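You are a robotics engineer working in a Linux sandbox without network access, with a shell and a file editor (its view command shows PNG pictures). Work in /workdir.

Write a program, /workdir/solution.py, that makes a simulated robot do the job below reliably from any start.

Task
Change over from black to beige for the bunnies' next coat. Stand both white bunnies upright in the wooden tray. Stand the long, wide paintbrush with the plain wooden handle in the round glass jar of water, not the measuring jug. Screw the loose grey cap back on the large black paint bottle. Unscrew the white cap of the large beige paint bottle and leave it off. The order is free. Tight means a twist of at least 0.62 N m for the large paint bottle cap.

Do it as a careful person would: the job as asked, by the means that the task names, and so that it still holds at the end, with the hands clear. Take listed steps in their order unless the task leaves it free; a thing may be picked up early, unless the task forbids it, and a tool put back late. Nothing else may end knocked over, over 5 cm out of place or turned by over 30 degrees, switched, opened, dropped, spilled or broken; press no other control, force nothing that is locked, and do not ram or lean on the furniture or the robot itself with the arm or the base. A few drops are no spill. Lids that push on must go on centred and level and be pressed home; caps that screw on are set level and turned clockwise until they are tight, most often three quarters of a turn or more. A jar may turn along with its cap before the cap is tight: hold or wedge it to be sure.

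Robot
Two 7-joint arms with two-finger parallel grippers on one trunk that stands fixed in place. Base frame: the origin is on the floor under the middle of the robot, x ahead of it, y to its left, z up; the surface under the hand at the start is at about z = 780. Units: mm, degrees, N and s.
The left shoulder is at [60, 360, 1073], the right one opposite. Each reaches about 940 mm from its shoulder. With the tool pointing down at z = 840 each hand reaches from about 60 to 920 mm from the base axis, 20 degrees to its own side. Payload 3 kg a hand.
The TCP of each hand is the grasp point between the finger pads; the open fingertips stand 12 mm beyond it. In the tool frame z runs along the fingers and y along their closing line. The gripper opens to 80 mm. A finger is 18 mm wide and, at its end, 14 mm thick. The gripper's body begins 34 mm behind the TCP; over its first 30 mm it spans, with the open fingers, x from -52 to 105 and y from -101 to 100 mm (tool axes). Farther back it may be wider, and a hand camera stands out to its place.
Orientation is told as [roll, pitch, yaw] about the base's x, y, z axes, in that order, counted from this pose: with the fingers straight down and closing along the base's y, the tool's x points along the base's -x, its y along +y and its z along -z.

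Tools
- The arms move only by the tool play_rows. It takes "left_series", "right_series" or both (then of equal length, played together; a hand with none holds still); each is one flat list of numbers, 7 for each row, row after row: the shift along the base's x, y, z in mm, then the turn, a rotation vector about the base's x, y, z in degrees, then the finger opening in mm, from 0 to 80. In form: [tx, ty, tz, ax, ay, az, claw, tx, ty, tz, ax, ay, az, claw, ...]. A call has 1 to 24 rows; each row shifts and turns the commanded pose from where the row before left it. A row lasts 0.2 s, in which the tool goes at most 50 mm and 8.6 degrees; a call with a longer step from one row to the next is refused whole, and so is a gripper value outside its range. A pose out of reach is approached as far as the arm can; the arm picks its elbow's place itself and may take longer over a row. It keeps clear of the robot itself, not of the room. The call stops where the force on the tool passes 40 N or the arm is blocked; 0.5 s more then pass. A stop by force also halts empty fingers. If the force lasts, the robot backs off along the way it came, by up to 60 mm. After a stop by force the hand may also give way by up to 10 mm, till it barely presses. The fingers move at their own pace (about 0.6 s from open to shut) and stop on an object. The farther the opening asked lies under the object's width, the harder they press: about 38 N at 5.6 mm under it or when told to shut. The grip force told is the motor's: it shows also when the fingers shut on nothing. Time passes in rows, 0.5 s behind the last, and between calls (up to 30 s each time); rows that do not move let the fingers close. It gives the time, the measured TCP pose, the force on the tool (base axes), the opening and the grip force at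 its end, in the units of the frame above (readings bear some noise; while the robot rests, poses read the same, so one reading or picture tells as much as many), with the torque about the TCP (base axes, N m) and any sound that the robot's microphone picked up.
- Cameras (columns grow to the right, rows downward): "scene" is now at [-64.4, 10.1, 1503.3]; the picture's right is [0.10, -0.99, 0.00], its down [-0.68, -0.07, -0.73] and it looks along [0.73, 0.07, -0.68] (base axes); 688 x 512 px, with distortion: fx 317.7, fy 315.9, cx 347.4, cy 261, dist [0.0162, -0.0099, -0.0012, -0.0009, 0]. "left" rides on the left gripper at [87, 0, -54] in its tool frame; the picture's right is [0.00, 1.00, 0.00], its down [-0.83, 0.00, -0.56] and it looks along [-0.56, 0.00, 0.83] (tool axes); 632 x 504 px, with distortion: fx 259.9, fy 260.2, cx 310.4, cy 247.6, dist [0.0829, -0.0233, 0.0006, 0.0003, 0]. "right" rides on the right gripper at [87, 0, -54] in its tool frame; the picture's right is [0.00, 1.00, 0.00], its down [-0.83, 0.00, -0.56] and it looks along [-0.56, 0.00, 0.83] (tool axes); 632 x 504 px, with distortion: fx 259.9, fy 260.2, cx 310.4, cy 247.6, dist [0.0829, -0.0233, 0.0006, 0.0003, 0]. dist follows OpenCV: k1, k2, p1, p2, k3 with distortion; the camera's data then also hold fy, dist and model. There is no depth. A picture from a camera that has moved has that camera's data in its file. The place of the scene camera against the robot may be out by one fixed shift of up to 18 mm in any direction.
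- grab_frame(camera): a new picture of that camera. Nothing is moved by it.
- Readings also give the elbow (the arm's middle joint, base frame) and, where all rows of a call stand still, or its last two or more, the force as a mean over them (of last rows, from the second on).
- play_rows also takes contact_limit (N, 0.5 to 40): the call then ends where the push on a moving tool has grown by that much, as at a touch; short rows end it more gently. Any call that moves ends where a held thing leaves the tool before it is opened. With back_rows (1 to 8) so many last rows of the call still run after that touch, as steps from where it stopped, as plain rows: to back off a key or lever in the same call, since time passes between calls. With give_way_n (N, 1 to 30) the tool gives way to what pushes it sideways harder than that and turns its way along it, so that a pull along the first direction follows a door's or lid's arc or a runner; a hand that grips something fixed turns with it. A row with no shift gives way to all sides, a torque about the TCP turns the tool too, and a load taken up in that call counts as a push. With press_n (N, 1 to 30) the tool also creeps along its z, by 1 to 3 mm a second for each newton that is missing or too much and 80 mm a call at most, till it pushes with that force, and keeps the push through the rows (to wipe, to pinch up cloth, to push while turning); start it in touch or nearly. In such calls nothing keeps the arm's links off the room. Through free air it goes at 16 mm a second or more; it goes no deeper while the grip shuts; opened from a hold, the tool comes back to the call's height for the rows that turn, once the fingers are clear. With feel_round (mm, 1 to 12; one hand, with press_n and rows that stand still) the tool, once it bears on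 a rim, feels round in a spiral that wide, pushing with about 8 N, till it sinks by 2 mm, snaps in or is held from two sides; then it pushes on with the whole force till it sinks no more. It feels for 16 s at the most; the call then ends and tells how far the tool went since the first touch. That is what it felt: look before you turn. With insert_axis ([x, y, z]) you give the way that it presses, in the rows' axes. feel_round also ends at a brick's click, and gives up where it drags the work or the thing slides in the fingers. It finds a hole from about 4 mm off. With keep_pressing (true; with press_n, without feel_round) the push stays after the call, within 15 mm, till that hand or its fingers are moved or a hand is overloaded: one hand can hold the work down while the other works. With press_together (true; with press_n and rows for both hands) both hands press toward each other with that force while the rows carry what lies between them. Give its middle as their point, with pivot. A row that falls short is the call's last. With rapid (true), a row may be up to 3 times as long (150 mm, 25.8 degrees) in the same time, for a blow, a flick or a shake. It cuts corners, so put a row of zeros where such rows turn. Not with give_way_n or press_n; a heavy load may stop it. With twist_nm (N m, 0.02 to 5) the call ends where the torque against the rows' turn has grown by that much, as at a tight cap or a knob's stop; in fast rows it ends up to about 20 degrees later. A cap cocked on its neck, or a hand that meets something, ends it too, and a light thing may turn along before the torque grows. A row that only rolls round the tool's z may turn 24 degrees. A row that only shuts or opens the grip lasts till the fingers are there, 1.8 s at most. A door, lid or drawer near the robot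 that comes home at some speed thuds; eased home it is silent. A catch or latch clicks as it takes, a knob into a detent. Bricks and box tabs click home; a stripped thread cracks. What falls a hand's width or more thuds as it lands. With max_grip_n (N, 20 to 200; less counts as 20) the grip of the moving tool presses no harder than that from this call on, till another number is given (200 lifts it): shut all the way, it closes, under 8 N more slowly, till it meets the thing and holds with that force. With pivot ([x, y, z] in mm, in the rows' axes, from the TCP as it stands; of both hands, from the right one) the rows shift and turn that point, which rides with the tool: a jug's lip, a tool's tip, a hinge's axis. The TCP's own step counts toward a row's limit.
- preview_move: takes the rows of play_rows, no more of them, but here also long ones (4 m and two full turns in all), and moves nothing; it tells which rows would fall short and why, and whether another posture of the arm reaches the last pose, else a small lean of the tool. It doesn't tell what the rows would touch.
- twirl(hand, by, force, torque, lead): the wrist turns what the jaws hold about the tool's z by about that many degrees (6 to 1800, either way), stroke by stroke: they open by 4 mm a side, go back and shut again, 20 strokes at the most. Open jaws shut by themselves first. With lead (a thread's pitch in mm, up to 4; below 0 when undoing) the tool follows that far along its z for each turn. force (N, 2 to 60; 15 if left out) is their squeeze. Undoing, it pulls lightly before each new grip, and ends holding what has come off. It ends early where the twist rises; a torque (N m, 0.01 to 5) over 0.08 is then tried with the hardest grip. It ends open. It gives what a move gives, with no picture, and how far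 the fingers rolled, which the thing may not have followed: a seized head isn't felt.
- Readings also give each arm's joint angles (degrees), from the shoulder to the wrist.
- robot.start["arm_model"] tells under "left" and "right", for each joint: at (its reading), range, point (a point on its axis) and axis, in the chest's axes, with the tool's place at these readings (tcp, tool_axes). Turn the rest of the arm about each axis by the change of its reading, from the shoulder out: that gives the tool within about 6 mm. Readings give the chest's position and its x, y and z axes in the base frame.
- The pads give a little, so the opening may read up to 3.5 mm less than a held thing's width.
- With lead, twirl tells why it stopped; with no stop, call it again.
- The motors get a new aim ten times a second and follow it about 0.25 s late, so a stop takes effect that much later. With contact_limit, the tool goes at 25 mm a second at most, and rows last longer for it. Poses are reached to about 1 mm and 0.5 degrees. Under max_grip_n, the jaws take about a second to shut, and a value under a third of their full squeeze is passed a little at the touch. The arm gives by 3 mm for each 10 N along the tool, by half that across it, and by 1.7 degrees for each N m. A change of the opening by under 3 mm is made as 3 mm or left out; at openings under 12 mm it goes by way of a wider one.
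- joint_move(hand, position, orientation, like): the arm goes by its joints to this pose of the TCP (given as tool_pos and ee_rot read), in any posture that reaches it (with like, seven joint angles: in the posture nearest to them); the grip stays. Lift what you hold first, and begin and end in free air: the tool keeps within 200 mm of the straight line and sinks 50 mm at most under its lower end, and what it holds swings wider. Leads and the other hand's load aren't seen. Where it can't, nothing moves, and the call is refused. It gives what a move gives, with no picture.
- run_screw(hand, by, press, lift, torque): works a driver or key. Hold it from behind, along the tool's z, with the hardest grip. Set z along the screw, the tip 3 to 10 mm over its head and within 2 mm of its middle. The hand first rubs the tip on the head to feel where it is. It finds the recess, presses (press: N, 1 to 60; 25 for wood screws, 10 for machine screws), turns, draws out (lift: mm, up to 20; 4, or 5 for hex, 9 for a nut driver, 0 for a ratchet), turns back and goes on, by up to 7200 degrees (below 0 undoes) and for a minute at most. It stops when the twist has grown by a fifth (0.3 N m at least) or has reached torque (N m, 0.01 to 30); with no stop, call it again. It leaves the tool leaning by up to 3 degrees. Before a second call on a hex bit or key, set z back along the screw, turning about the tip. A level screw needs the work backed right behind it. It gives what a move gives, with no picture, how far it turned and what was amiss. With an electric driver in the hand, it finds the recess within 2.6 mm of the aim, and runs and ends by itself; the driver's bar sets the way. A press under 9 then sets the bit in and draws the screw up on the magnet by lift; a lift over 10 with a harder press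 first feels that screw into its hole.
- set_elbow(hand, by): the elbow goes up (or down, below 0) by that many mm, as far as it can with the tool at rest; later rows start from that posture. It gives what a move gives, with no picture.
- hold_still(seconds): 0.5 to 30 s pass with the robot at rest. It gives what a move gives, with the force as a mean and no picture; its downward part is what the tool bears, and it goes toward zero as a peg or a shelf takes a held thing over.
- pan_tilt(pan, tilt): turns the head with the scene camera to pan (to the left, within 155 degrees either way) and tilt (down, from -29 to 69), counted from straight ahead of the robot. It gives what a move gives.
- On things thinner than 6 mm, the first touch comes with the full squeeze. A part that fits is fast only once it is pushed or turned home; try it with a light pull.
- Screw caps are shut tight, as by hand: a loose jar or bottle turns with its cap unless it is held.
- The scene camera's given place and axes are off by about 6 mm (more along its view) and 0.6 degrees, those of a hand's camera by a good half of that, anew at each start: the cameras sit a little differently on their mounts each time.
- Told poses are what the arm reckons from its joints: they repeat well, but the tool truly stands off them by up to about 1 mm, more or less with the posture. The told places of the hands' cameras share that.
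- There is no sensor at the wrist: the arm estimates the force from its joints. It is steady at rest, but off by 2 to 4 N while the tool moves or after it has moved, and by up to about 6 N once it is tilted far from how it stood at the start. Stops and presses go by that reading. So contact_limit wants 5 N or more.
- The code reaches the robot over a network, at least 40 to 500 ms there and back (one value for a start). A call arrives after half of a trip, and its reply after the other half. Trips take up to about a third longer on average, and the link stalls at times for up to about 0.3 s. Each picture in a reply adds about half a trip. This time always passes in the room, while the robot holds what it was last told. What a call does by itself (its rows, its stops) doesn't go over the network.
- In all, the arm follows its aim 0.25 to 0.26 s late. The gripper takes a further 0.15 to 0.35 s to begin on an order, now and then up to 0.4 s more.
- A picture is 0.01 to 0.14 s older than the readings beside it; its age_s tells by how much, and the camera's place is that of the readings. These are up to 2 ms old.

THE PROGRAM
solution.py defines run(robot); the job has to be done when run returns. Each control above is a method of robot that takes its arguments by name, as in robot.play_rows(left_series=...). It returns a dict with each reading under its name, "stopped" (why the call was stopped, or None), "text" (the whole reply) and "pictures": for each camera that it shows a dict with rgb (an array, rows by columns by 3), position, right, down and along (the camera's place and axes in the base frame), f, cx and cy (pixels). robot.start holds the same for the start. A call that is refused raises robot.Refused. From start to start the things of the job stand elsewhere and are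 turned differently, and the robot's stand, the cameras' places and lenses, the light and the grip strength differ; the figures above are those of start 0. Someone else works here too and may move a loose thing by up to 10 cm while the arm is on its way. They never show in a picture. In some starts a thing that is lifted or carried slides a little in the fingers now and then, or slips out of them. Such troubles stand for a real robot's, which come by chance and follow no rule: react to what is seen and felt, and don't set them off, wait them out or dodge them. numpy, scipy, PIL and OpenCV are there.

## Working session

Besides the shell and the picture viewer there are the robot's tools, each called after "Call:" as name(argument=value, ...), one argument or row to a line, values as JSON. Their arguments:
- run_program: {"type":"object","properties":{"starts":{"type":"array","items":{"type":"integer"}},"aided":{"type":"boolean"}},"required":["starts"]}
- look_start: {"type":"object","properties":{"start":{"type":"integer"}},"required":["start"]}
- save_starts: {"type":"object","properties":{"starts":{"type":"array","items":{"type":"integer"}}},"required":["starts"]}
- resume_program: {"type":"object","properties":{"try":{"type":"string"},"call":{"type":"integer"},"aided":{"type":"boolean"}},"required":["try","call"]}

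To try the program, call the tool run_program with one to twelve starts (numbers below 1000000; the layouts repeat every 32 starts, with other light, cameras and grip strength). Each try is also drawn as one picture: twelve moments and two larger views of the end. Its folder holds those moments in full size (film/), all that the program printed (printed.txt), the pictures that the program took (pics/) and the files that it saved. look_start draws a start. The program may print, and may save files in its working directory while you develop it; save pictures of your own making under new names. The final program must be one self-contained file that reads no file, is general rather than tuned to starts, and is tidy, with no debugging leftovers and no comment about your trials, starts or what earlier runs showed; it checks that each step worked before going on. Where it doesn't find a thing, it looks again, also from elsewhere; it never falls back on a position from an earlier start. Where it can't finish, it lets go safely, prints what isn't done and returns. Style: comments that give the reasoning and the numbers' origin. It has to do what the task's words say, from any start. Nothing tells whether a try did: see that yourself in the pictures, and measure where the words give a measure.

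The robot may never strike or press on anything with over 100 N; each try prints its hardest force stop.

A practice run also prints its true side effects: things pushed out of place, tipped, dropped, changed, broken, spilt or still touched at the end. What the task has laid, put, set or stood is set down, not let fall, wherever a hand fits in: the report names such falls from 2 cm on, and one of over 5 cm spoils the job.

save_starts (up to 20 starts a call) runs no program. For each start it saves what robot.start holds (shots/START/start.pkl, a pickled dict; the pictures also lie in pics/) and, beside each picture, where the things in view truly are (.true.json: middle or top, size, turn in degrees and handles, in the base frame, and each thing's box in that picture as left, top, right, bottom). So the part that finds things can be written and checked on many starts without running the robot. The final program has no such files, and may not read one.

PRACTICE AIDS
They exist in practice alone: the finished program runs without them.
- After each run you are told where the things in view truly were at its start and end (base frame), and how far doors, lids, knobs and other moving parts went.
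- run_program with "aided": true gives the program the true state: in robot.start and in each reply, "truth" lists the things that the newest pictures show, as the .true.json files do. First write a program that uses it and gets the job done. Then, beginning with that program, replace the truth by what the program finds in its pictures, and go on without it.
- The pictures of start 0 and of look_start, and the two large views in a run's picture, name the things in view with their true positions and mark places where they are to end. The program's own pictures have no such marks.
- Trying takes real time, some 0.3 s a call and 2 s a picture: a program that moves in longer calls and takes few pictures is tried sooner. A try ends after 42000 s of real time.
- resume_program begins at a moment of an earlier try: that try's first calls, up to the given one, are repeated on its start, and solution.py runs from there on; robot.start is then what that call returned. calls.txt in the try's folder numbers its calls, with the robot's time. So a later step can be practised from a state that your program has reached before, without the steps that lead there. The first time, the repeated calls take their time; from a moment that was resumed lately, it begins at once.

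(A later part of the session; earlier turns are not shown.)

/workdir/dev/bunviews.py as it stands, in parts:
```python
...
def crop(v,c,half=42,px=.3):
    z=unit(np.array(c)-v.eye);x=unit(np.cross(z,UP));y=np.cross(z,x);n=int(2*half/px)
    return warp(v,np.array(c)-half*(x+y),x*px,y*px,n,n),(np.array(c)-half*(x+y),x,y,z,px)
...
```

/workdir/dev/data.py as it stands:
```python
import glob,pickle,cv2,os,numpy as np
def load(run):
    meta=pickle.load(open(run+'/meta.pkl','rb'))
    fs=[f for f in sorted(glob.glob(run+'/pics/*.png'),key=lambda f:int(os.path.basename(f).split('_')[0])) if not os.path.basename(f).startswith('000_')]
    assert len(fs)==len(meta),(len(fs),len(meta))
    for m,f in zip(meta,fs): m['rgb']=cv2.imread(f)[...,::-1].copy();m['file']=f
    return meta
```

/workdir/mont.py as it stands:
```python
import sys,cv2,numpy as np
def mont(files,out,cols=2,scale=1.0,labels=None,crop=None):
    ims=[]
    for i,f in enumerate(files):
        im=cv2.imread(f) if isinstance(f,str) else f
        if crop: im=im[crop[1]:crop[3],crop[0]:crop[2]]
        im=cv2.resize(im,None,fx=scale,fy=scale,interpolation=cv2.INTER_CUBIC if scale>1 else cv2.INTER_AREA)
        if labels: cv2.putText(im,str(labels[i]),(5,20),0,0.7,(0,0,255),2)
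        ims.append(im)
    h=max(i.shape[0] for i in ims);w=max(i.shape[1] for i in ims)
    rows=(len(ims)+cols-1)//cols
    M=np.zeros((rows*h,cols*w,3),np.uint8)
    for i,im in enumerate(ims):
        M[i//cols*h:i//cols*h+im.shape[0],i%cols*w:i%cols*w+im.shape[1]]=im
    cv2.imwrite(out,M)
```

```bash
cd /workdir && md5sum solution.py dev/final_v1.py && ls runs | tail -12 && ls runs/046_start328
```

```text
f3ea07bbd83b2b48987e5a3be6f682e4  solution.py
f3ea07bbd83b2b48987e5a3be6f682e4  dev/final_v1.py
045_start322
045_start323
046_start324
046_start325
046_start326
046_start327
046_start328
046_start329
046_start330
046_start331
046_start332
046_start333
calls.txt
film
film.png
pics
printed.txt
solution.py
```

View /workdir/runs/046_start328/film.png

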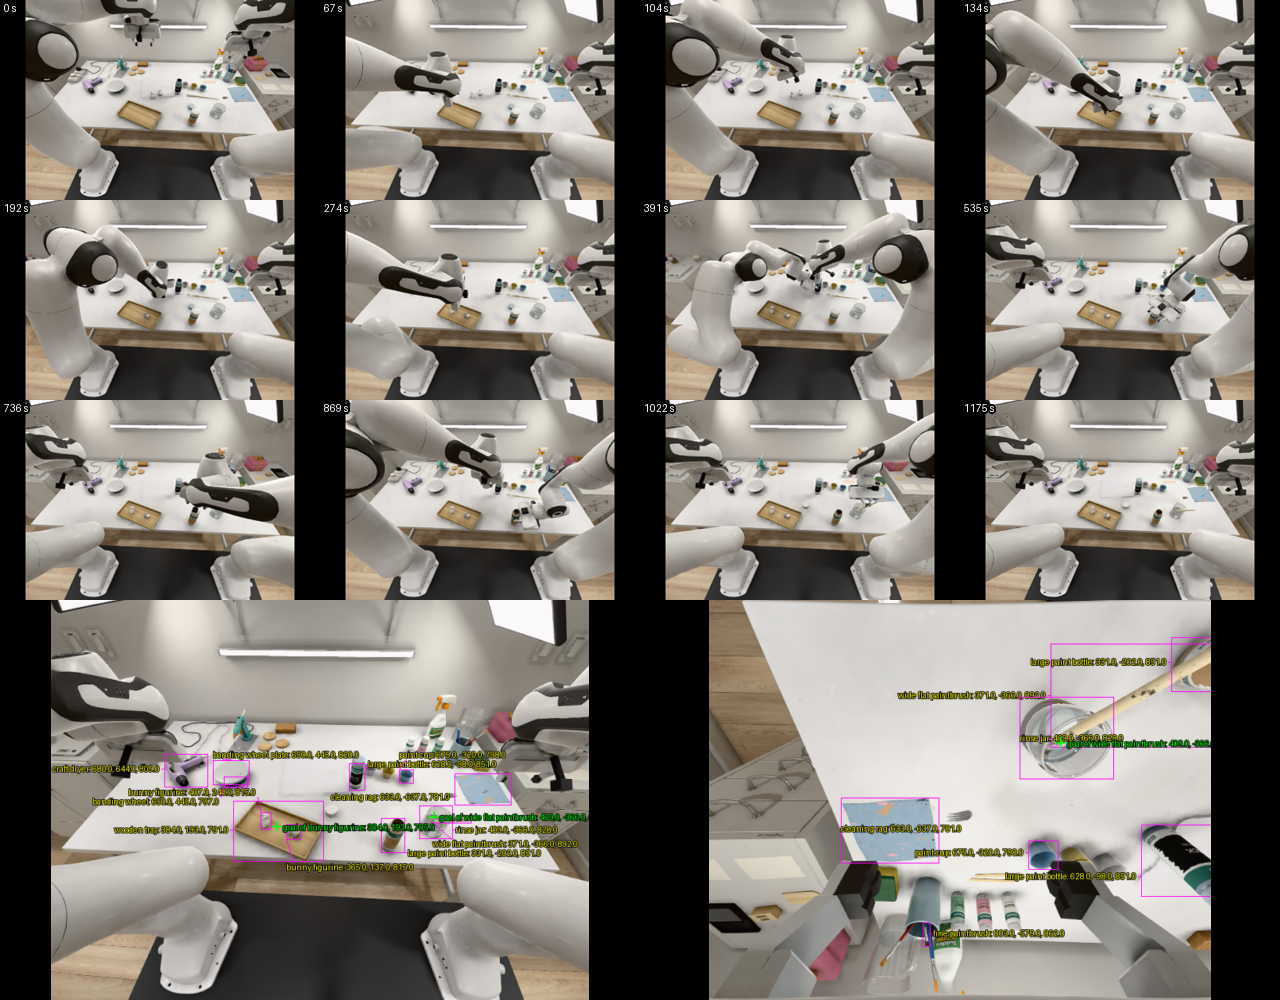

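```bash
cd /workdir && ls runs/046_start328/film | tail -4; for s in 324 325 326 327 328 329 330 331 332 333; do echo "== $s"; cat runs/046_start$s/printed.txt | cut -c1-200 | head -20; done; head -5 runs/046_start326/calls.txt | cut -c1-250; grep -n -i "force" runs/046_start326/calls.txt | cut -c1-250 | head; grep -n -i "force" runs/046_start332/calls.txt | cut -c1-250 | head
```

```text
08_736s.png
09_869s.png
10_1022s.png
11_1175s.png
== 324
All done.
== 325
All done.
== 326
All done.
== 327
All done.
== 328
While taking the white cap off the beige bottle: the load slid half out of the left hand.
While taking the white cap off the beige bottle: the load slipped out of the left hand.
All done.
== 329
All done.
== 330
All done.
== 331
While standing the bunnies in the tray: the load slid half out of the left hand.
While standing the bunnies in the tray: the load slipped out of the left hand.
While screwing the grey cap onto the black bottle: the load did not touch down where it should.
All done.
== 332
While screwing the grey cap onto the black bottle: the load slid half out of the right hand.
While screwing the grey cap onto the black bottle: the load slipped out of the right hand.
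All done.
== 333
All done.
1 2.6 s play_rows
2 5.2 s play_rows
3 6.7 s play_rows
4 6.8 s grab_frame
5 9.7 s play_rows
```

```bash
cd /workdir && python3 - <<'E'
import glob
from PIL import Image, ImageDraw
ims=[]
for s in range(324,334):
    f=sorted(glob.glob(f'runs/046_start{s}/film/*.png'))[-1]
    im=Image.open(f).convert('RGB')
    print(s,f,im.size)
    w,h=im.size
    c=im.crop((int(w*.17),int(h*.27),int(w*.85),int(h*.72)))
    c=c.resize((int(c.width*1.9),int(c.height*1.9)),Image.LANCZOS)
    ImageDraw.Draw(c).text((5,5),str(s),fill=(255,0,0))
    ims.append(c)
W,H=ims[0].size
for k in range(2):
    sub=ims[k*6:(k+1)*6]
    o=Image.new('RGB',(W*2,H*((len(sub)+1)//2)))
    for i,c in enumerate(sub): o.paste(c,((i%2)*W,(i//2)*H))
    o.save(f'dev/end046_{k}.png')
E
grep -v -E "s (play_rows|grab_frame|preview_move|joint_move|pan_tilt|hold_still|twirl|set_elbow)$" runs/046_start326/calls.txt | head; grep -v -E "s (play_rows|grab_frame|preview_move|joint_move|pan_tilt|hold_still|twirl|set_elbow)$" runs/046_start332/calls.txt | head
```

```text
324 runs/046_start324/film/11_875s.png (640, 400)
325 runs/046_start325/film/11_943s.png (640, 400)
326 runs/046_start326/film/11_810s.png (640, 400)
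327 runs/046_start327/film/11_941s.png (640, 400)
328 runs/046_start328/film/11_1175s.png (640, 400)
329 runs/046_start329/film/11_889s.png (640, 400)
330 runs/046_start330/film/11_999s.png (640, 400)
331 runs/046_start331/film/11_1947s.png (640, 400)
332 runs/046_start332/film/11_1178s.png (640, 400)
333 runs/046_start333/film/11_839s.png (640, 400)
```

View /workdir/dev/end046_0.png

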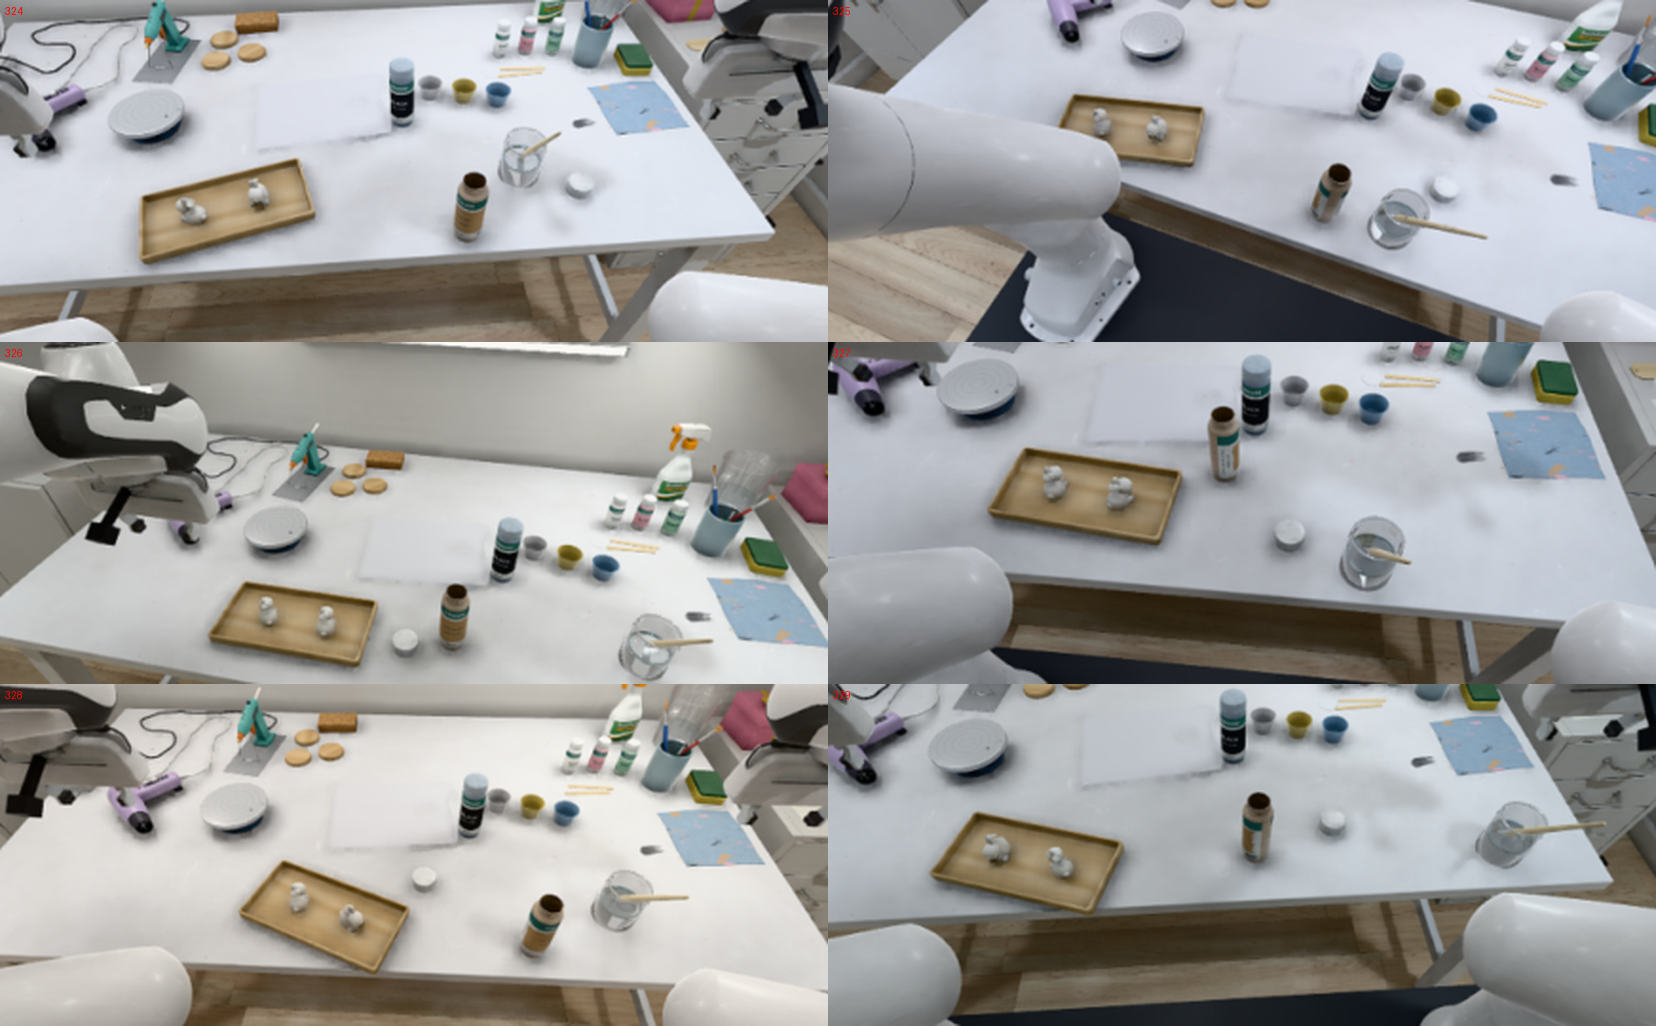

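View /workdir/dev/end046_1.png

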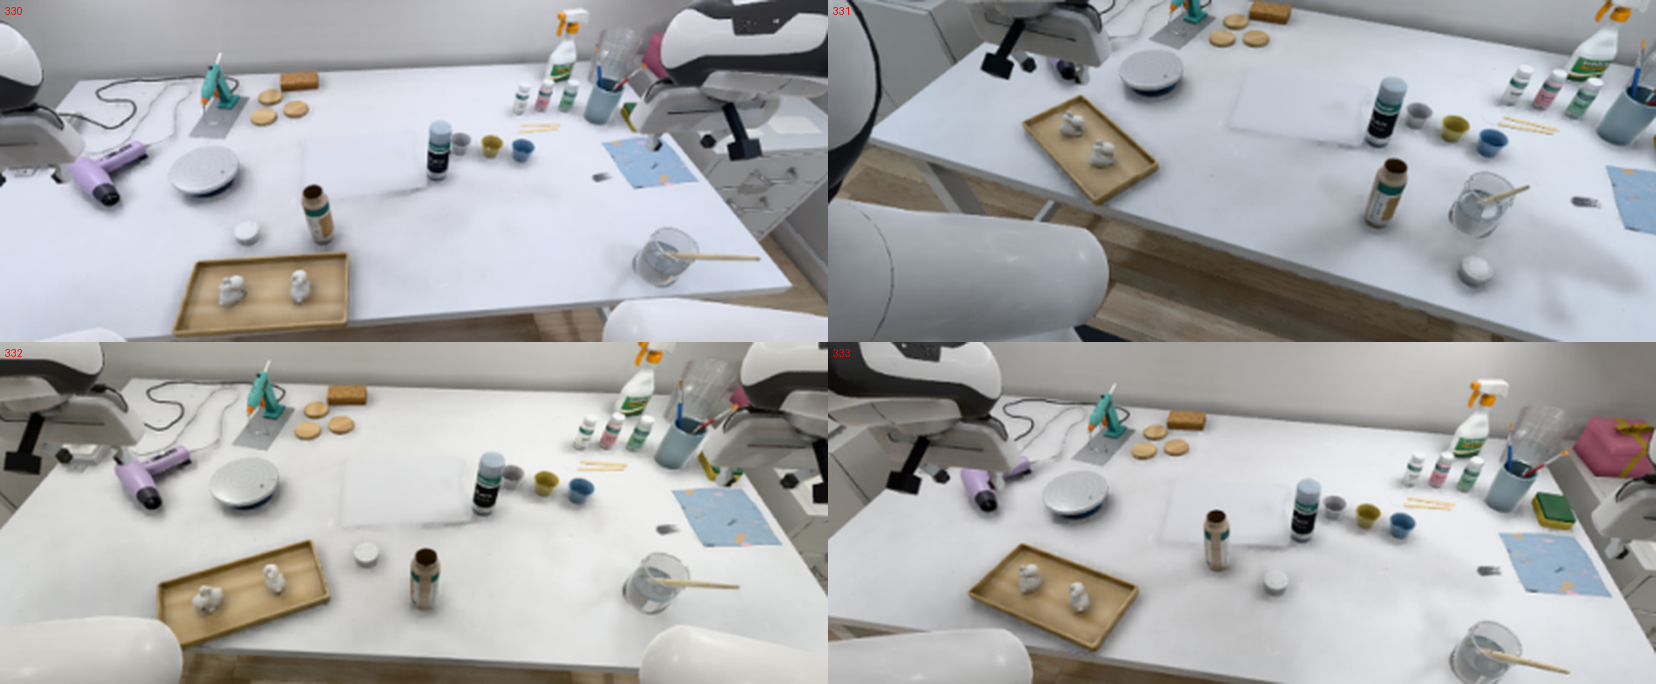

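```bash
cd /workdir && cat mk.sh && ls src dev | head -80 && cat src/*tail* 2>/dev/null | head -80; cat dev/turned.py | head -40; cat dev/lib.py | head -60
```

```text
#!/bin/sh
cd /workdir; if [ "$1" = final ]; then cat src/p[0-9].py > solution.py; else cat src/p[0-9].py dev/tail.py > solution.py; fi; python -m py_compile solution.py && wc -l solution.py
dev:
base.py
brief.sh
bun.npy
bun2.npy
bunviews.py
cache
calib.py
cam.py
clut.py
colours.py
corner.py
data.py
e1.py
e2.py
e3.py
e4.py
e5.py
e6.py
e7.py
e8.py
e9.py
ed.py
end046_0.png
end046_1.png
evalp.py
evb.py
evc.py
evs.py
final_v1.py
fit3.txt
fitbun.py
fitbun2.py
fitbun3.py
hull.npy
inject_cap.py
inject_corner.py
inject_drop.py
inject_prop.py
inject_right.py
kin.py
layouts.py
lib.py
lying.py
mem.py
mkp.sh
motion0.py
moved.py
padmean.npy
pads.py
pads2.py
pads3.py
paper.py
paper2.py
plan.py
plan2.py
rests.py
sheet.py
sheets.py
src_before_capprop
src_before_propped
sum.sh
sweepcap.py
t.py
t1.py
t10.py
t11.py
t12.py
t2.py
t3.py
t4.py
t5.py
t6.py
t7.py
t75.py
t75b.py
t8.py
t9.py
tail.py
tight.py
import glob,re,pickle,sys,numpy as np
out=[]
for f in sorted(glob.glob(sys.argv[1]+'/meta.pkl')):
    B=[]
    try: M=pickle.load(open(f,'rb'))
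    except Exception: continue
    for m in M:
        for t in m.get('truth') or []:
            if t['name']=='large paint bottle' and 'centre' in t:
                x,y,_=t['centre']
                for b in B:
                    if np.hypot(b[-1][0]-x,b[-1][1]-y)<25: b.append((x,y,t['yaw']));break
                else: B.append([(x,y,t['yaw'])])
    L=open(f.replace('meta.pkl','log.txt')).read()
    F=[float(x) for x in re.findall(r'grip \w+ \S+ F (\S+)',L)]
    n=len(re.findall('twist -1.5',L))
    if F and n: out.append((f.split('/')[1],[round((b[-1][2]-b[0][2]+180)%360-180) for b in B],round(np.median(F)),n))
print(len(out))
for o in out:
    if o[1] and max(map(abs,o[1]))>=10 or o[2]<=35: print(o)
import sys,glob,pickle,os,time
sys.path[:0]=['/workdir/dev','/workdir']
from data import load
from mont import mont
for _f in sorted(glob.glob('/workdir/src/p[0-9].py')): exec(compile(open(_f).read(),_f,'exec'))
GREY_CAP,WHITE_CAP=GREY_CAPS[0],WHITE_CAPS[0]
ranked_grasps=choices
def best_grasp(*a): return best_transfer(*a)[:3]
np.set_printoptions(precision=2,suppress=True,linewidth=170)
def views(run,cal=True):
    m=load(run);V=[]
    for p in m:
        v=View(p,p['tool'],p['opening'],MOUNT,[]);v.tag=p['tag'];v.cam=p['cam'];v.truth=p['truth'];v.p=p;V.append(v)
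    for h in('left','right'):
        f=run+f'/mount_{h}.npy'
        if not os.path.exists(f) or cal=='new': np.save(f,calibrate_mount([v for v in V if v.cam==h][:3]))
        for v in V:
            if v.cam==h and cal: v.mount=np.load(f)
    return V
def truth(V):
    T={}
    for v in V:
        for t in v.truth:
            if 'centre' in t: T[(t['name'],tuple(t['centre']))]=t
    g=lambda n:[t for (k,c),t in T.items() if k==n]
    o={'bunnies':g('bunny figurine'),'jar':g('rinse jar')[0],'brush':g('wide flat paintbrush')[0],'tray':g('wooden tray')[0]}
    caps=sorted(g('large paint bottle cap'),key=lambda t:t['centre'][2]);o['cap']=caps[0]
    b=sorted(g('large paint bottle'),key=lambda t:np.hypot(*np.subtract(t['centre'],caps[-1]['centre'])[:2]));o['beige'],o['black']=b[0],b[-1]
    return o
RUNS=sorted(glob.glob('/workdir/runs/010_*'))
def warp(v,o,a,b,w,h,img=None):
    i,j=np.meshgrid(np.arange(w),np.arange(h));P=np.array(o)+i[...,None]*np.array(a)+j[...,None]*np.array(b)
    uv=v.pixels(P.reshape(-1,3))[0].reshape(h,w,2)
    return cv2.remap(v.rgb if img is None else img,uv,None,cv2.INTER_CUBIC)
class Run:
    """lazy views of a full run"""
    def __init__(s,run):
        s.run=run=run if run.startswith('/') else '/workdir/runs/'+run;s.meta=pickle.load(open(run+'/meta.pkl','rb'))
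        s.files=[f for f in sorted(glob.glob(run+'/pics/*.png'),key=lambda f:int(os.path.basename(f).split('_')[0])) if not os.path.basename(f).startswith('000_')]
        s.mount={}
        for h in('left','right'):
            f=run+f'/mount_{h}.npy'
            if not os.path.exists(f): np.save(f,calibrate_mount([s[i] for i in [i for i,m in enumerate(s.meta) if m['cam']==h][:4]]))
            s.mount[h]=np.load(f)
    def __getitem__(s,i):
        if isinstance(i,slice): return [s[k] for k in range(*i.indices(len(s.meta)))]
        p=dict(s.meta[i]);p['rgb']=cv2.imread(s.files[i])[...,::-1].copy()
        v=View(p,p['tool'],p['opening'],s.mount.get(p['cam'],MOUNT),p['screens'] if 'screens' in p else [apply(p['tool'],h) for h in p['load']]);v.truth=p['truth'];v.n=i;v.time=p['time'];return v
    def tagged(s,tag): return [i for i,m in enumerate(s.meta) if m['tag']==tag]
def drawn(v,*things,mask=True):
    im=v.rgb[...,::-1].copy()
    if mask: im[v.clear==0]=im[v.clear==0]*[1,.7,.7]
    for t in things:
        P,_=t.shape.outline(apply(np.linalg.inv(t.pose),v.eye))
        for u in v.pixels(apply(t.pose,P))[0]: cv2.circle(im,(int(round(u[0])),int(round(u[1]))),1,(0,0,255),-1)
    return im
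def S(x): return '(%.1f %.1f y%.0f r%d c%.2f e%.2f)'%(*x.spot[:2],x.yaw,x.rest,x.colour,x.edges)
```

```bash
cd /workdir && ./mk.sh && cat dev/tail.py | head -90
```

```text
1893 solution.py


# ---- dev logging
import pickle, time, traceback
_MAXT,_MAXS=12,3000
_L=open('log.txt','w');_meta=[];_T={};_now=[0];_seen=set()
def _log(*a): print('%6.1f'%_now[0],*a,file=_L,flush=True)
def _f(a,n=1): return ' '.join(('%.'+str(n)+'f')%v for v in np.ravel(a))
_NAMES={id(v):k for k,v in list(globals().items()) if isinstance(v,Shape)}
_NAMES.update({id(c):n for n,l in(('GREY_CAP',GREY_CAPS+PROPPED_GREY_CAPS),('WHITE_CAP',WHITE_CAPS+PROPPED_WHITE_CAPS)) for c in l})
_NAMES.update({id(c):'BRUSH' for c in PROPPED_BRUSHES});_NAMES[id(PROPPED_BUNNY)]='BUNNY'
_TN={'BUNNY':'bunny figurine','TRAY':'wooden tray','BRUSH':'wide flat paintbrush','JAR':'rinse jar','GREY_CAP':'large paint bottle cap','WHITE_CAP':'large paint bottle cap','WET_BRUSH':'rinse jar'}
def _s(x):
    n=_NAMES[id(x.shape)];out='%s(%s y%.0f r%d c%.2f e%.2f)'%(n,_f(x.spot,0),x.yaw,x.rest,x.colour,x.edges)
    c=apply(x.pose,[0,0,29.5 if n=='BUNNY' else 0]);ts=_T.get(_TN.get(n,'large paint bottle'),[])
    if ts:
        t=min(ts,key=lambda t:np.linalg.norm((c-t['centre'])[:2]));out+=' err %s'%_f((c-t['centre'])[:2])
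    return out
def _truth(r):
    new={}
    for t in r.get('truth') or []:
        if 'centre' in t and t['name'] in (*_TN.values(),'large paint bottle'): new.setdefault(t['name'],[]).append(t)
    for n,ts in new.items():
        for t in ts:
            k=(n,*np.round(np.array(t['centre'])/4),round(t['tilt']/6))
            if not any(o['name']==n and np.linalg.norm(np.subtract(o['centre'],t['centre']))<2.5 and abs(o['tilt']-t['tilt'])<4 and abs((o['yaw']-t['yaw']+180)%360-180)<6 for o in _T.get(n,[])):
                _log('      TRUE',n,_f(t['centre'],0),'yaw',t['yaw'],'tilt',t['tilt'])
        _T[n]=ts+[o for o in _T.get(n,[]) if all(np.linalg.norm(np.subtract(o['centre'],t['centre']))>8 for t in ts)][:4]
def _wrap(cls,name,after):
    old=getattr(cls,name) if cls else globals()[name]
    def new(*a,**k):
        r=old(*a,**k);after(r,*a,**k);return r
    setattr(cls,name,new) if cls else globals().__setitem__(name,new)
_play=Arm.play
def _p(self,rows,**k):
    if _now[0]>_MAXS: raise _Cap()
    try: return _play(self,rows,**k)
    finally:
        r=self.readings;_now[0]=r['time'];_truth(r);t=r['text']
        if self.load:
            L=self.load;n=_NAMES[id(L.shape)];P=self.pose@L.pose;c=apply(P,[0,0,{'BUNNY':29.5,'BRUSH':5}.get(n,12)]);ts=[x for x in r.get('truth') or [] if x['name']==_TN[n] and 'centre' in x]
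            if ts:
                x=min(ts,key=lambda x:np.linalg.norm(c-x['centre']));d=np.r_[(x['centre']-c)@self.pose[:3,:3],x['tilt']-np.degrees(np.arccos(np.clip(P[2,2],-1,1)))]
                if np.abs(d-getattr(L,'dev',0)).max()>4 and np.abs(d[:3]).max()<70: L.dev=d;_log('  SLID',n,_f(d,0),'opening',self.read('opening'),'of',L.width)
        if r['stopped'] or 'leant' in t and 'stops so far' not in t: _log('   stop',self.name,_f(self.coordinates(self.pose)),'|',' '.join(t.split('head pan')[1].split('\n')[1:])[:260])
Arm.play=_p
def _snap(self,screens=()):
    r=self.robot.grab_frame(camera=self.name);p=r['pictures'][self.name];_truth(r)
    v=View(p,self.pose,float(self.read('opening')),self.mount,[*screens,*([apply(self.pose,h) for h in self.load.hulls] if self.load else [])])
    q={k:x for k,x in p.items() if k!='rgb'};q.update(truth=r.get('truth'),cam=self.name,tag=traceback.extract_stack()[-2].name,tool=v.tool,opening=v.opening,screens=v.screens,time=_now[0]);_meta.append(q);pickle.dump(_meta,open('meta.pkl','wb'));v.n=len(_meta)-1
    return v
Arm.snap=_snap
_wrap(Job,'find',lambda r,s,n,v,*a,**k:_log('  find',n,'v%d+%d'%(v[0].n,len(v)),*[_s(x) for x in r[:2]]))
_wrap(Job,'inspect',lambda r,s,n,*a:_log('inspect',n,_s(r)))
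_wrap(Job,'still_there',lambda r,s,n,a:_log('still',n,r))
_wrap(Job,'brush_stands',lambda r,s:_log('wet',r,_s(s.things['wet brush'])))
_wrap(Job,'take_hold',lambda r,s,n,*a:_log('held',_s(s.things[n]),r[1],'q',_f(s.holder.read('joint angles'),0),'ik',_f(s.holder.postures(s.holder.pose[None])[0],0)))
_wrap(Job,'lower',lambda r,s,a,t,w:_log('lowered',_f((a.pose-t)[:3,3])))
_wrap(Job,'travel_alone',lambda r,s,a,g:_log('  at',a.name,_f(a.coordinates(g),0),'q',_f(a.read('joint angles'),0)))
_wrap(Arm,'grip',lambda r,s,o:o==0 and _log('  grip',s.name,r,'F',s.read('grip_force'),'T',s.read('torque')[2]))
_wrap(Arm,'twist',lambda r,s,d,n,**k:_log('  twist',d,'%.1f'%r[0],'T',s.read('torque')[2],'other',s.readings[('left' if s.side<0 else 'right')+'_torque'][2],'F',_f(s.read('ft_force')),'z',s.pose[2,3]))
_wrap(None,'best_transfer',lambda r,*a:_log('grasp %.0f'%r[0],r[1] and (r[1].name,_f(r[2].pose[:3,3],0),'cost %.0f'%r[2].cost)))
_print=print
class _Cap(BaseException): pass
_nt=[0]
def _init(self,*a):
    import sys;f=sys._getframe(1).f_locals
    if 'goal' in f: _log('  goal',_f(f['self'].coordinates(f['goal']),0),'is',_f(f['self'].coordinates(f['self'].pose),0),'joints',_f(f['self'].read('joint angles'),0))
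    Exception.__init__(self,*a);_log('TROUBLE',*a);_nt[0]+=1
    if _nt[0]>=_MAXT: raise _Cap()
Trouble.__init__=_init
_run=run
def run(robot):
    _truth(robot.start);t0=time.process_time()
    try: _run(robot)
    except _Cap: print('DEV CAP')
    finally: print('time %.0f cpu %.0f pictures %d'%(_now[0],time.process_time()-t0,len(_meta)))
```

Call:
run_program(
  starts=[326,328,332],
  aided=true,
)

```text
start 326: the program ran to its end; ended at 832 s after 397 calls; force stops 0; side effects: none; picture: runs/047_start326/film.png
truly, at the start (base frame, mm): bunny figurine middle [691.0, 177.0, 810.0], turned 90.0 degrees; wooden tray top [460.0, 350.0, 785.0], turned -90.0 degrees; bunny figurine middle [750.0, 118.0, 810.0], turned 91.0 degrees; wide flat paintbrush middle [635.0, -256.0, 785.0], turned 82.0 degrees; rinse jar middle [500.0, -310.0, 828.0], turned -90.0 degrees; large paint bottle middle [677.0, -48.0, 851.0], turned -113.0 degrees; large paint bottle middle [480.0, 40.0, 851.0], turned -90.0 degrees; large paint bottle cap middle [480.0, 40.0, 919.0], turned -90.0 degrees; paint cup middle [725.0, -270.0, 798.0], turned -90.0 degrees; paint cup middle [745.0, -195.0, 798.0], turned -90.0 degrees; large paint bottle cap middle [520.0, -150.0, 792.0], turned -90.0 degrees; small paint bottle cap middle [910.0, -315.0, 865.0], turned -76.0 degrees; wooden stir stick middle [825.0, -350.0, 781.0], turned -86.0 degrees; paint cup middle [763.0, -118.0, 798.0], turned -90.0 degrees; small paint bottle cap middle [918.0, -383.0, 865.0], turned -91.0 degrees; wooden tray middle [460.0, 350.0, 791.0], turned -90.0 degrees
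truly, at the end (base frame, mm): bunny figurine middle [460.0, 287.0, 815.0], turned -178.0 degrees; wooden tray top [460.0, 350.0, 785.0], turned -90.0 degrees; bunny figurine middle [460.0, 410.0, 815.0], turned -154.0 degrees; wide flat paintbrush middle [462.0, -301.0, 892.0], turned -8.0 degrees; rinse jar middle [500.0, -310.0, 828.0], turned -90.0 degrees; large paint bottle middle [678.0, -47.0, 851.0], turned -112.0 degrees; large paint bottle middle [479.0, 43.0, 851.0], turned -82.0 degrees; wooden tray middle [460.0, 350.0, 791.0], turned -90.0 degrees; banding wheel plate middle [700.0, 495.0, 820.0], turned to 0.0 degrees (shut 0.0, open 360.0); banding wheel middle [700.0, 495.0, 797.0], turned -90.0 degrees; cleaning rag middle [683.0, -587.0, 781.0], its own corners [[591.0, -508.0, 781.0], [603.0, -675.0, 781.0], [770.0, -664.0, 783.0], [758.0, -498.0, 781.0]], 100% lying open
truly, parts that move: banding wheel plate turns from 0 (shut) to 360 (open) degrees: 0 at the start, 0 to 0 on the way, 0 at the end
All done.
time 832 cpu 58 pictures 85

start 328: the program ran to its end; ended at 1719 s after 698 calls; force stops 0; side effects: none; picture: runs/047_start328/film.png
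truly, at the start (base frame, mm): bunny figurine middle [572.0, 118.0, 810.0], turned -178.0 degrees; wooden tray top [384.0, 193.0, 785.0], turned 68.0 degrees; bunny figurine middle [600.0, 54.0, 810.0], turned 11.0 degrees; wide flat paintbrush middle [585.0, -306.0, 785.0], turned 82.0 degrees; rinse jar middle [409.0, -366.0, 828.0], turned 109.0 degrees; large paint bottle middle [627.0, -98.0, 851.0], turned -112.0 degrees; large paint bottle middle [332.0, -181.0, 851.0], turned -104.0 degrees; paint cup middle [675.0, -320.0, 798.0], turned -90.0 degrees; large paint bottle cap middle [332.0, -181.0, 919.0], turned -104.0 degrees; fine paintbrush middle [803.0, -579.0, 862.0], turned 153.0 degrees; lower palette sheet middle [677.0, 90.0, 780.0], its own corners [[555.0, 226.0, 783.0], [568.0, -39.0, 781.0], [792.0, -41.0, 780.0], [785.0, 240.0, 786.0]], 100% lying open; paint cup middle [695.0, -245.0, 798.0], turned -90.0 degrees; upper palette sheet middle [681.0, 83.0, 781.0], its own corners [[554.0, 220.0, 783.0], [585.0, -63.0, 787.0], [799.0, -54.0, 786.0], [784.0, 238.0, 787.0]], 100% lying open; small paint bottle cap middle [860.0, -365.0, 865.0], turned -76.0 degrees; large paint bottle cap middle [470.0, -200.0, 792.0], turned -90.0 degrees; small paint bottle cap middle [868.0, -433.0, 865.0], turned -91.0 degrees
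truly, at the end (base frame, mm): bunny figurine middle [410.0, 245.0, 815.0], turned -13.0 degrees; wooden tray top [384.0, 193.0, 785.0], turned 68.0 degrees; bunny figurine middle [363.0, 137.0, 815.0], turned 113.0 degrees; wide flat paintbrush middle [371.0, -367.0, 892.0], turned -1.0 degrees; rinse jar middle [409.0, -366.0, 828.0], turned 109.0 degrees; large paint bottle middle [628.0, -98.0, 851.0], turned -110.0 degrees; large paint bottle middle [314.0, -133.0, 851.0], turned 151.0 degrees; banding wheel plate middle [650.0, 445.0, 820.0], turned to 0.0 degrees (shut 0.0, open 360.0); banding wheel middle [650.0, 445.0, 797.0], turned -90.0 degrees; cleaning rag middle [633.0, -637.0, 781.0], its own corners [[541.0, -558.0, 781.0], [553.0, -725.0, 781.0], [720.0, -714.0, 783.0], [708.0, -547.0, 781.0]], 100% lying open; craft dryer middle [680.0, 644.0, 809.0], turned -135.0 degrees; wooden tray middle [384.0, 193.0, 791.0], turned 68.0 degrees; paint cup middle [675.0, -320.0, 798.0], turned -90.0 degrees; craft dryer switch middle [720.0, 661.0, 829.0], slid to 0.0 (shut 0.0, open 12.0); fine paintbrush middle [803.0, -579.0, 862.0], turned 153.0 degrees
truly, parts that move: banding wheel plate turns from 0 (shut) to 360 (open) degrees: 0 at the start, 0 to 0 on the way, 0 at the end; craft dryer switch slides from 0 (shut) to 12 (open) mm: 0 at the start, 0 to 0 on the way, 0 at the end
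While standing the bunnies in the tray: the load slid half out of the left hand.
While taking the white cap off the beige bottle: the left hand did not get to its goal: it fell short.
While taking the white cap off the beige bottle: the left hand did not get to its goal: stopped in row 4 (left hand): the force on the tool changed by as much as was asked; the commanded pose now lies on the row's line, as far along as the tool got.
All done.
time 1719 cpu 659 pictures 130

start 332: the program ran to its end; ended at 902 s after 392 calls; force stops 0; side effects: none; picture: runs/047_start332/film.png
truly, at the start (base frame, mm): bunny figurine middle [584.0, -27.0, 810.0], turned 32.0 degrees; wooden tray top [327.0, 323.0, 785.0], turned 114.0 degrees; bunny figurine middle [538.0, 136.0, 810.0], turned -173.0 degrees; wide flat paintbrush middle [535.0, -356.0, 785.0], turned 82.0 degrees; rinse jar middle [362.0, -442.0, 828.0], turned -91.0 degrees; large paint bottle middle [577.0, -148.0, 851.0], turned -112.0 degrees; large paint bottle middle [334.0, -19.0, 851.0], turned 103.0 degrees; large paint bottle cap middle [334.0, -19.0, 919.0], turned 103.0 degrees; paint cup middle [625.0, -370.0, 798.0], turned -90.0 degrees; paint cup middle [645.0, -295.0, 798.0], turned -90.0 degrees; small paint bottle cap middle [810.0, -415.0, 865.0], turned -76.0 degrees; large paint bottle cap middle [420.0, -250.0, 792.0], turned -90.0 degrees; paint cup middle [663.0, -218.0, 798.0], turned -90.0 degrees; small paint bottle cap middle [818.0, -483.0, 865.0], turned -91.0 degrees; wooden stir stick middle [725.0, -450.0, 781.0], turned -86.0 degrees; small paint bottle middle [810.0, -415.0, 823.0], turned -76.0 degrees
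truly, at the end (base frame, mm): bunny figurine middle [304.0, 378.0, 815.0], turned -34.0 degrees; wooden tray top [327.0, 323.0, 785.0], turned 114.0 degrees; bunny figurine middle [352.0, 268.0, 815.0], turned -156.0 degrees; wide flat paintbrush middle [324.0, -442.0, 892.0], turned -1.0 degrees; rinse jar middle [362.0, -442.0, 828.0], turned -92.0 degrees; large paint bottle middle [578.0, -148.0, 851.0], turned -112.0 degrees; large paint bottle middle [333.0, -19.0, 851.0], turned 102.0 degrees; banding wheel plate middle [600.0, 395.0, 820.0], turned to 0.0 degrees (shut 0.0, open 360.0); wooden tray middle [327.0, 323.0, 791.0], turned 114.0 degrees; banding wheel middle [600.0, 395.0, 797.0], turned -90.0 degrees; craft dryer middle [630.0, 594.0, 809.0], turned -135.0 degrees; paint cup middle [625.0, -370.0, 798.0], turned -90.0 degrees; craft dryer switch middle [670.0, 611.0, 829.0], slid to 0.0 (shut 0.0, open 12.0); cleaning rag middle [583.0, -687.0, 781.0], its own corners [[491.0, -608.0, 781.0], [503.0, -775.0, 781.0], [670.0, -764.0, 783.0], [658.0, -597.0, 781.0]], 100% lying open; fine paintbrush middle [753.0, -629.0, 862.0], turned 153.0 degrees; paint cup middle [645.0, -295.0, 798.0], turned -90.0 degrees
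truly, parts that move: banding wheel plate turns from 0 (shut) to 360 (open) degrees: 0 at the start, 0 to 0 on the way, 0 at the end; craft dryer switch slides from 0 (shut) to 12 (open) mm: 0 at the start, 0 to 0 on the way, 0 at the end
All done.
time 902 cpu 64 pictures 78
```

```bash
cd /workdir && grep -n -E "TRUE large paint bottle [0-9]|TROUBLE|held|goal|stop|still|SLID" runs/047_start328/log.txt | cut -c1-260
```

```text
5:   0.0       TRUE large paint bottle 627 -98 851 yaw -112.0 tilt 0
6:   0.0       TRUE large paint bottle 332 -181 851 yaw -104.0 tilt 0
40: 105.9 still second bunny True
44: 113.7   SLID BUNNY -0 2 -2 5 opening 25.9 of 25.9
52: 131.8 still tray True
55: 138.2    stop left 395.3 247.4 813.5 19.5 7.5 -0.0 -205.5 | stopped in row 19 (left hand): the force on the tool changed by as much as was asked; the commanded pose now lies on the row's line, as far along as the tool got
62: 172.2 still first bunny True
64: 177.8 TROUBLE the load slid half out of the left hand
66: 179.7   SLID BUNNY -27 -1 16 4 opening 17.8 of 17.8
67: 181.1    stop left 588.5 50.7 833.1 4.1 -14.8 0.0 -165.0 | stopped in row 4 (left hand): the force on the tool changed by as much as was asked; the commanded pose now lies on the row's line, as far along as the tool got
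101: 360.5 still second bunny True
111: 382.1 still tray True
114: 388.3    stop left 370.2 126.5 815.2 13.0 7.4 -0.0 -60.0 | stopped in row 17 (left hand): the force on the tool changed by as much as was asked; the commanded pose now lies on the row's line, as far along as the tool got
152: 546.4 still black bottle True
156: 560.5 held BLACK_OPEN(628 -97 780 y0 r0 c0.70 e1.24) err 0.2 1.2 75.0 q 14 49 16 89 73 61 -132 ik 9 51 22 89 69 58 -131
160: 573.6 still grey cap True
168: 593.2    stop right 628.3 -96.3 938.9 0.0 -0.0 0.0 75.0 | stopped in row 15 (right hand): the force on the tool changed by as much as was asked; the commanded pose now lies on the row's line, as far along as the tool got
170: 611.0       TRUE large paint bottle 626 -100 852 yaw -110.0 tilt 1
172: 614.0       TRUE large paint bottle 629 -98 852 yaw -110.0 tilt 0
193: 677.0    stop right 628.4 -96.4 923.1 -0.1 -0.0 0.0 53.8 | stopped in row 19 (right hand): the torque grew by the amount asked; the commanded pose is now the measured one
220: 752.6 still beige bottle False
231: 814.1 held BEIGE_CAPPED(332 -182 780 y0 r0 c0.87 e0.87) err -0.2 -0.8 -45.0 q 9 16 -2 143 48 84 -164 ik 5 16 1 143 47 83 -164
234: 829.5       TRUE large paint bottle 331 -180 852 yaw -96.0 tilt 0
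264: 910.5   goal 332 -181 1118 0 -0 0 -6 is 332 -180 1108 0 -0 0 -5 joints 65 9 -1 102 -0 70 58
265: 910.5 TROUBLE the left hand did not get to its goal: it fell short
266: 935.4    stop left 332.1 -181.1 936.3 0.5 -0.1 0.0 -5.3 | stopped in row 15 (left hand): the force on the tool changed by as much as was asked; the commanded pose now lies on the row's line, as far along as the tool got
268: 941.5   goal 332 -182 1118 0 -0 0 -5 is 332 -181 1107 0 -0 0 -5 joints 62 9 1 102 -0 70 58
269: 941.5 TROUBLE the left hand did not get to its goal: it fell short
289:1046.7 still beige bottle True
293:1066.4 held BEIGE_CAPPED(329 -178 780 y0 r0 c0.65 e0.58) err -2.2 -1.0 -82.5 q 18 5 -16 162 81 73 -167 ik 18 5 -16 162 81 73 -167
296:1081.6       TRUE large paint bottle 331 -179 853 yaw -95.0 tilt 6
320:1130.5       TRUE large paint bottle 330 -177 852 yaw -30.0 tilt 2
325:1140.7       TRUE large paint bottle 328 -169 852 yaw 38.0 tilt 3
328:1143.7       TRUE large paint bottle 328 -164 852 yaw 38.0 tilt 3
334:1153.0       TRUE large paint bottle 316 -139 857 yaw 76.0 tilt 22
336:1153.0    stop left 327.8 -175.7 922.5 0.4 0.4 -0.0 -73.3 | stopped in row 6 (right hand): the held thing left the tool; the commanded pose is now the measured one
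338:1155.3       TRUE large paint bottle 317 -140 871 yaw 76.0 tilt 22
340:1157.5       TRUE large paint bottle 316 -140 902 yaw 76.0 tilt 22
342:1157.5   SLID WHITE_CAP 13 0 -0 22 opening 50.1 of 51
343:1159.1       TRUE large paint bottle 316 -140 932 yaw 76.0 tilt 22
345:1161.4       TRUE large paint bottle 333 14 932 yaw 46.0 tilt 21
347:1165.2       TRUE large paint bottle 333 13 866 yaw 46.0 tilt 21
349:1165.2    stop left 325.1 -23.6 931.7 0.5 0.2 -0.0 -103.5 | stopped in row 4 (left hand): the force on the tool changed by as much as was asked; the commanded pose now lies on the row's line, as far along as the tool got
350:1165.2   goal 325 -23 824 0 0 -0 -103 is 325 -24 932 0 0 -0 -103 joints 54 -1 2 143 -0 39 -48
351:1165.2 TROUBLE the left hand did not get to its goal: stopped in row 4 (left hand): the force on the tool changed by as much as was asked; the commanded pose now lies on the row's line, as far along as the tool got
352:1171.7       TRUE large paint bottle 317 -140 891 yaw 76.0 tilt 21
355:1177.0       TRUE large paint bottle 317 -140 858 yaw 76.0 tilt 21
357:1177.0    stop left 328.2 -175.3 923.5 0.5 0.7 -0.0 -73.3 | stopped in row 24 (left hand): the force on the tool changed by as much as was asked; the commanded pose now lies on the row's line, as far along as the tool got
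358:1178.8       TRUE large paint bottle 310 -118 852 yaw 78.0 tilt 1
381:1291.8 still beige bottle True
385:1307.6 held BEIGE_CAPPED(310 -117 780 y0 r0 c0.71 e0.67) err 0.0 -1.2 -82.5 q 35 4 -19 164 94 70 -167 ik 33 4 -17 164 94 70 -167
388:1323.0       TRUE large paint bottle 311 -117 852 yaw 143.0 tilt 1
393:1333.1       TRUE large paint bottle 310 -118 852 yaw -157.0 tilt 2
398:1343.0       TRUE large paint bottle 311 -120 852 yaw -89.0 tilt 2
403:1353.2       TRUE large paint bottle 311 -121 852 yaw -23.0 tilt 2
408:1363.1       TRUE large paint bottle 312 -121 852 yaw 42.0 tilt 1
413:1373.5       TRUE large paint bottle 312 -122 852 yaw 106.0 tilt 2
418:1383.6       TRUE large paint bottle 313 -127 854 yaw 152.0 tilt 8
421:1385.1    stop left 309.4 -117.5 925.9 -0.1 1.1 0.0 -44.9 | stopped in row 5 (left hand): the force on the tool changed by as much as was asked; the commanded pose now lies on the row's line, as far along as the tool got
432:1412.5   SLID WHITE_CAP 0 -1 -4 5 opening 51.4 of 51
438:1431.1    stop left 450.1 -49.1 795.3 0.6 0.0 -0.0 -133.2 | stopped in row 23 (left hand): the force on the tool changed by as much as was asked; the commanded pose now lies on the row's line, as far along as the tool got
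442:1452.4       TRUE large paint bottle 314 -133 851 yaw 151.0 tilt 0
471:1543.3 still brush True
478:1555.3 still jar True
```

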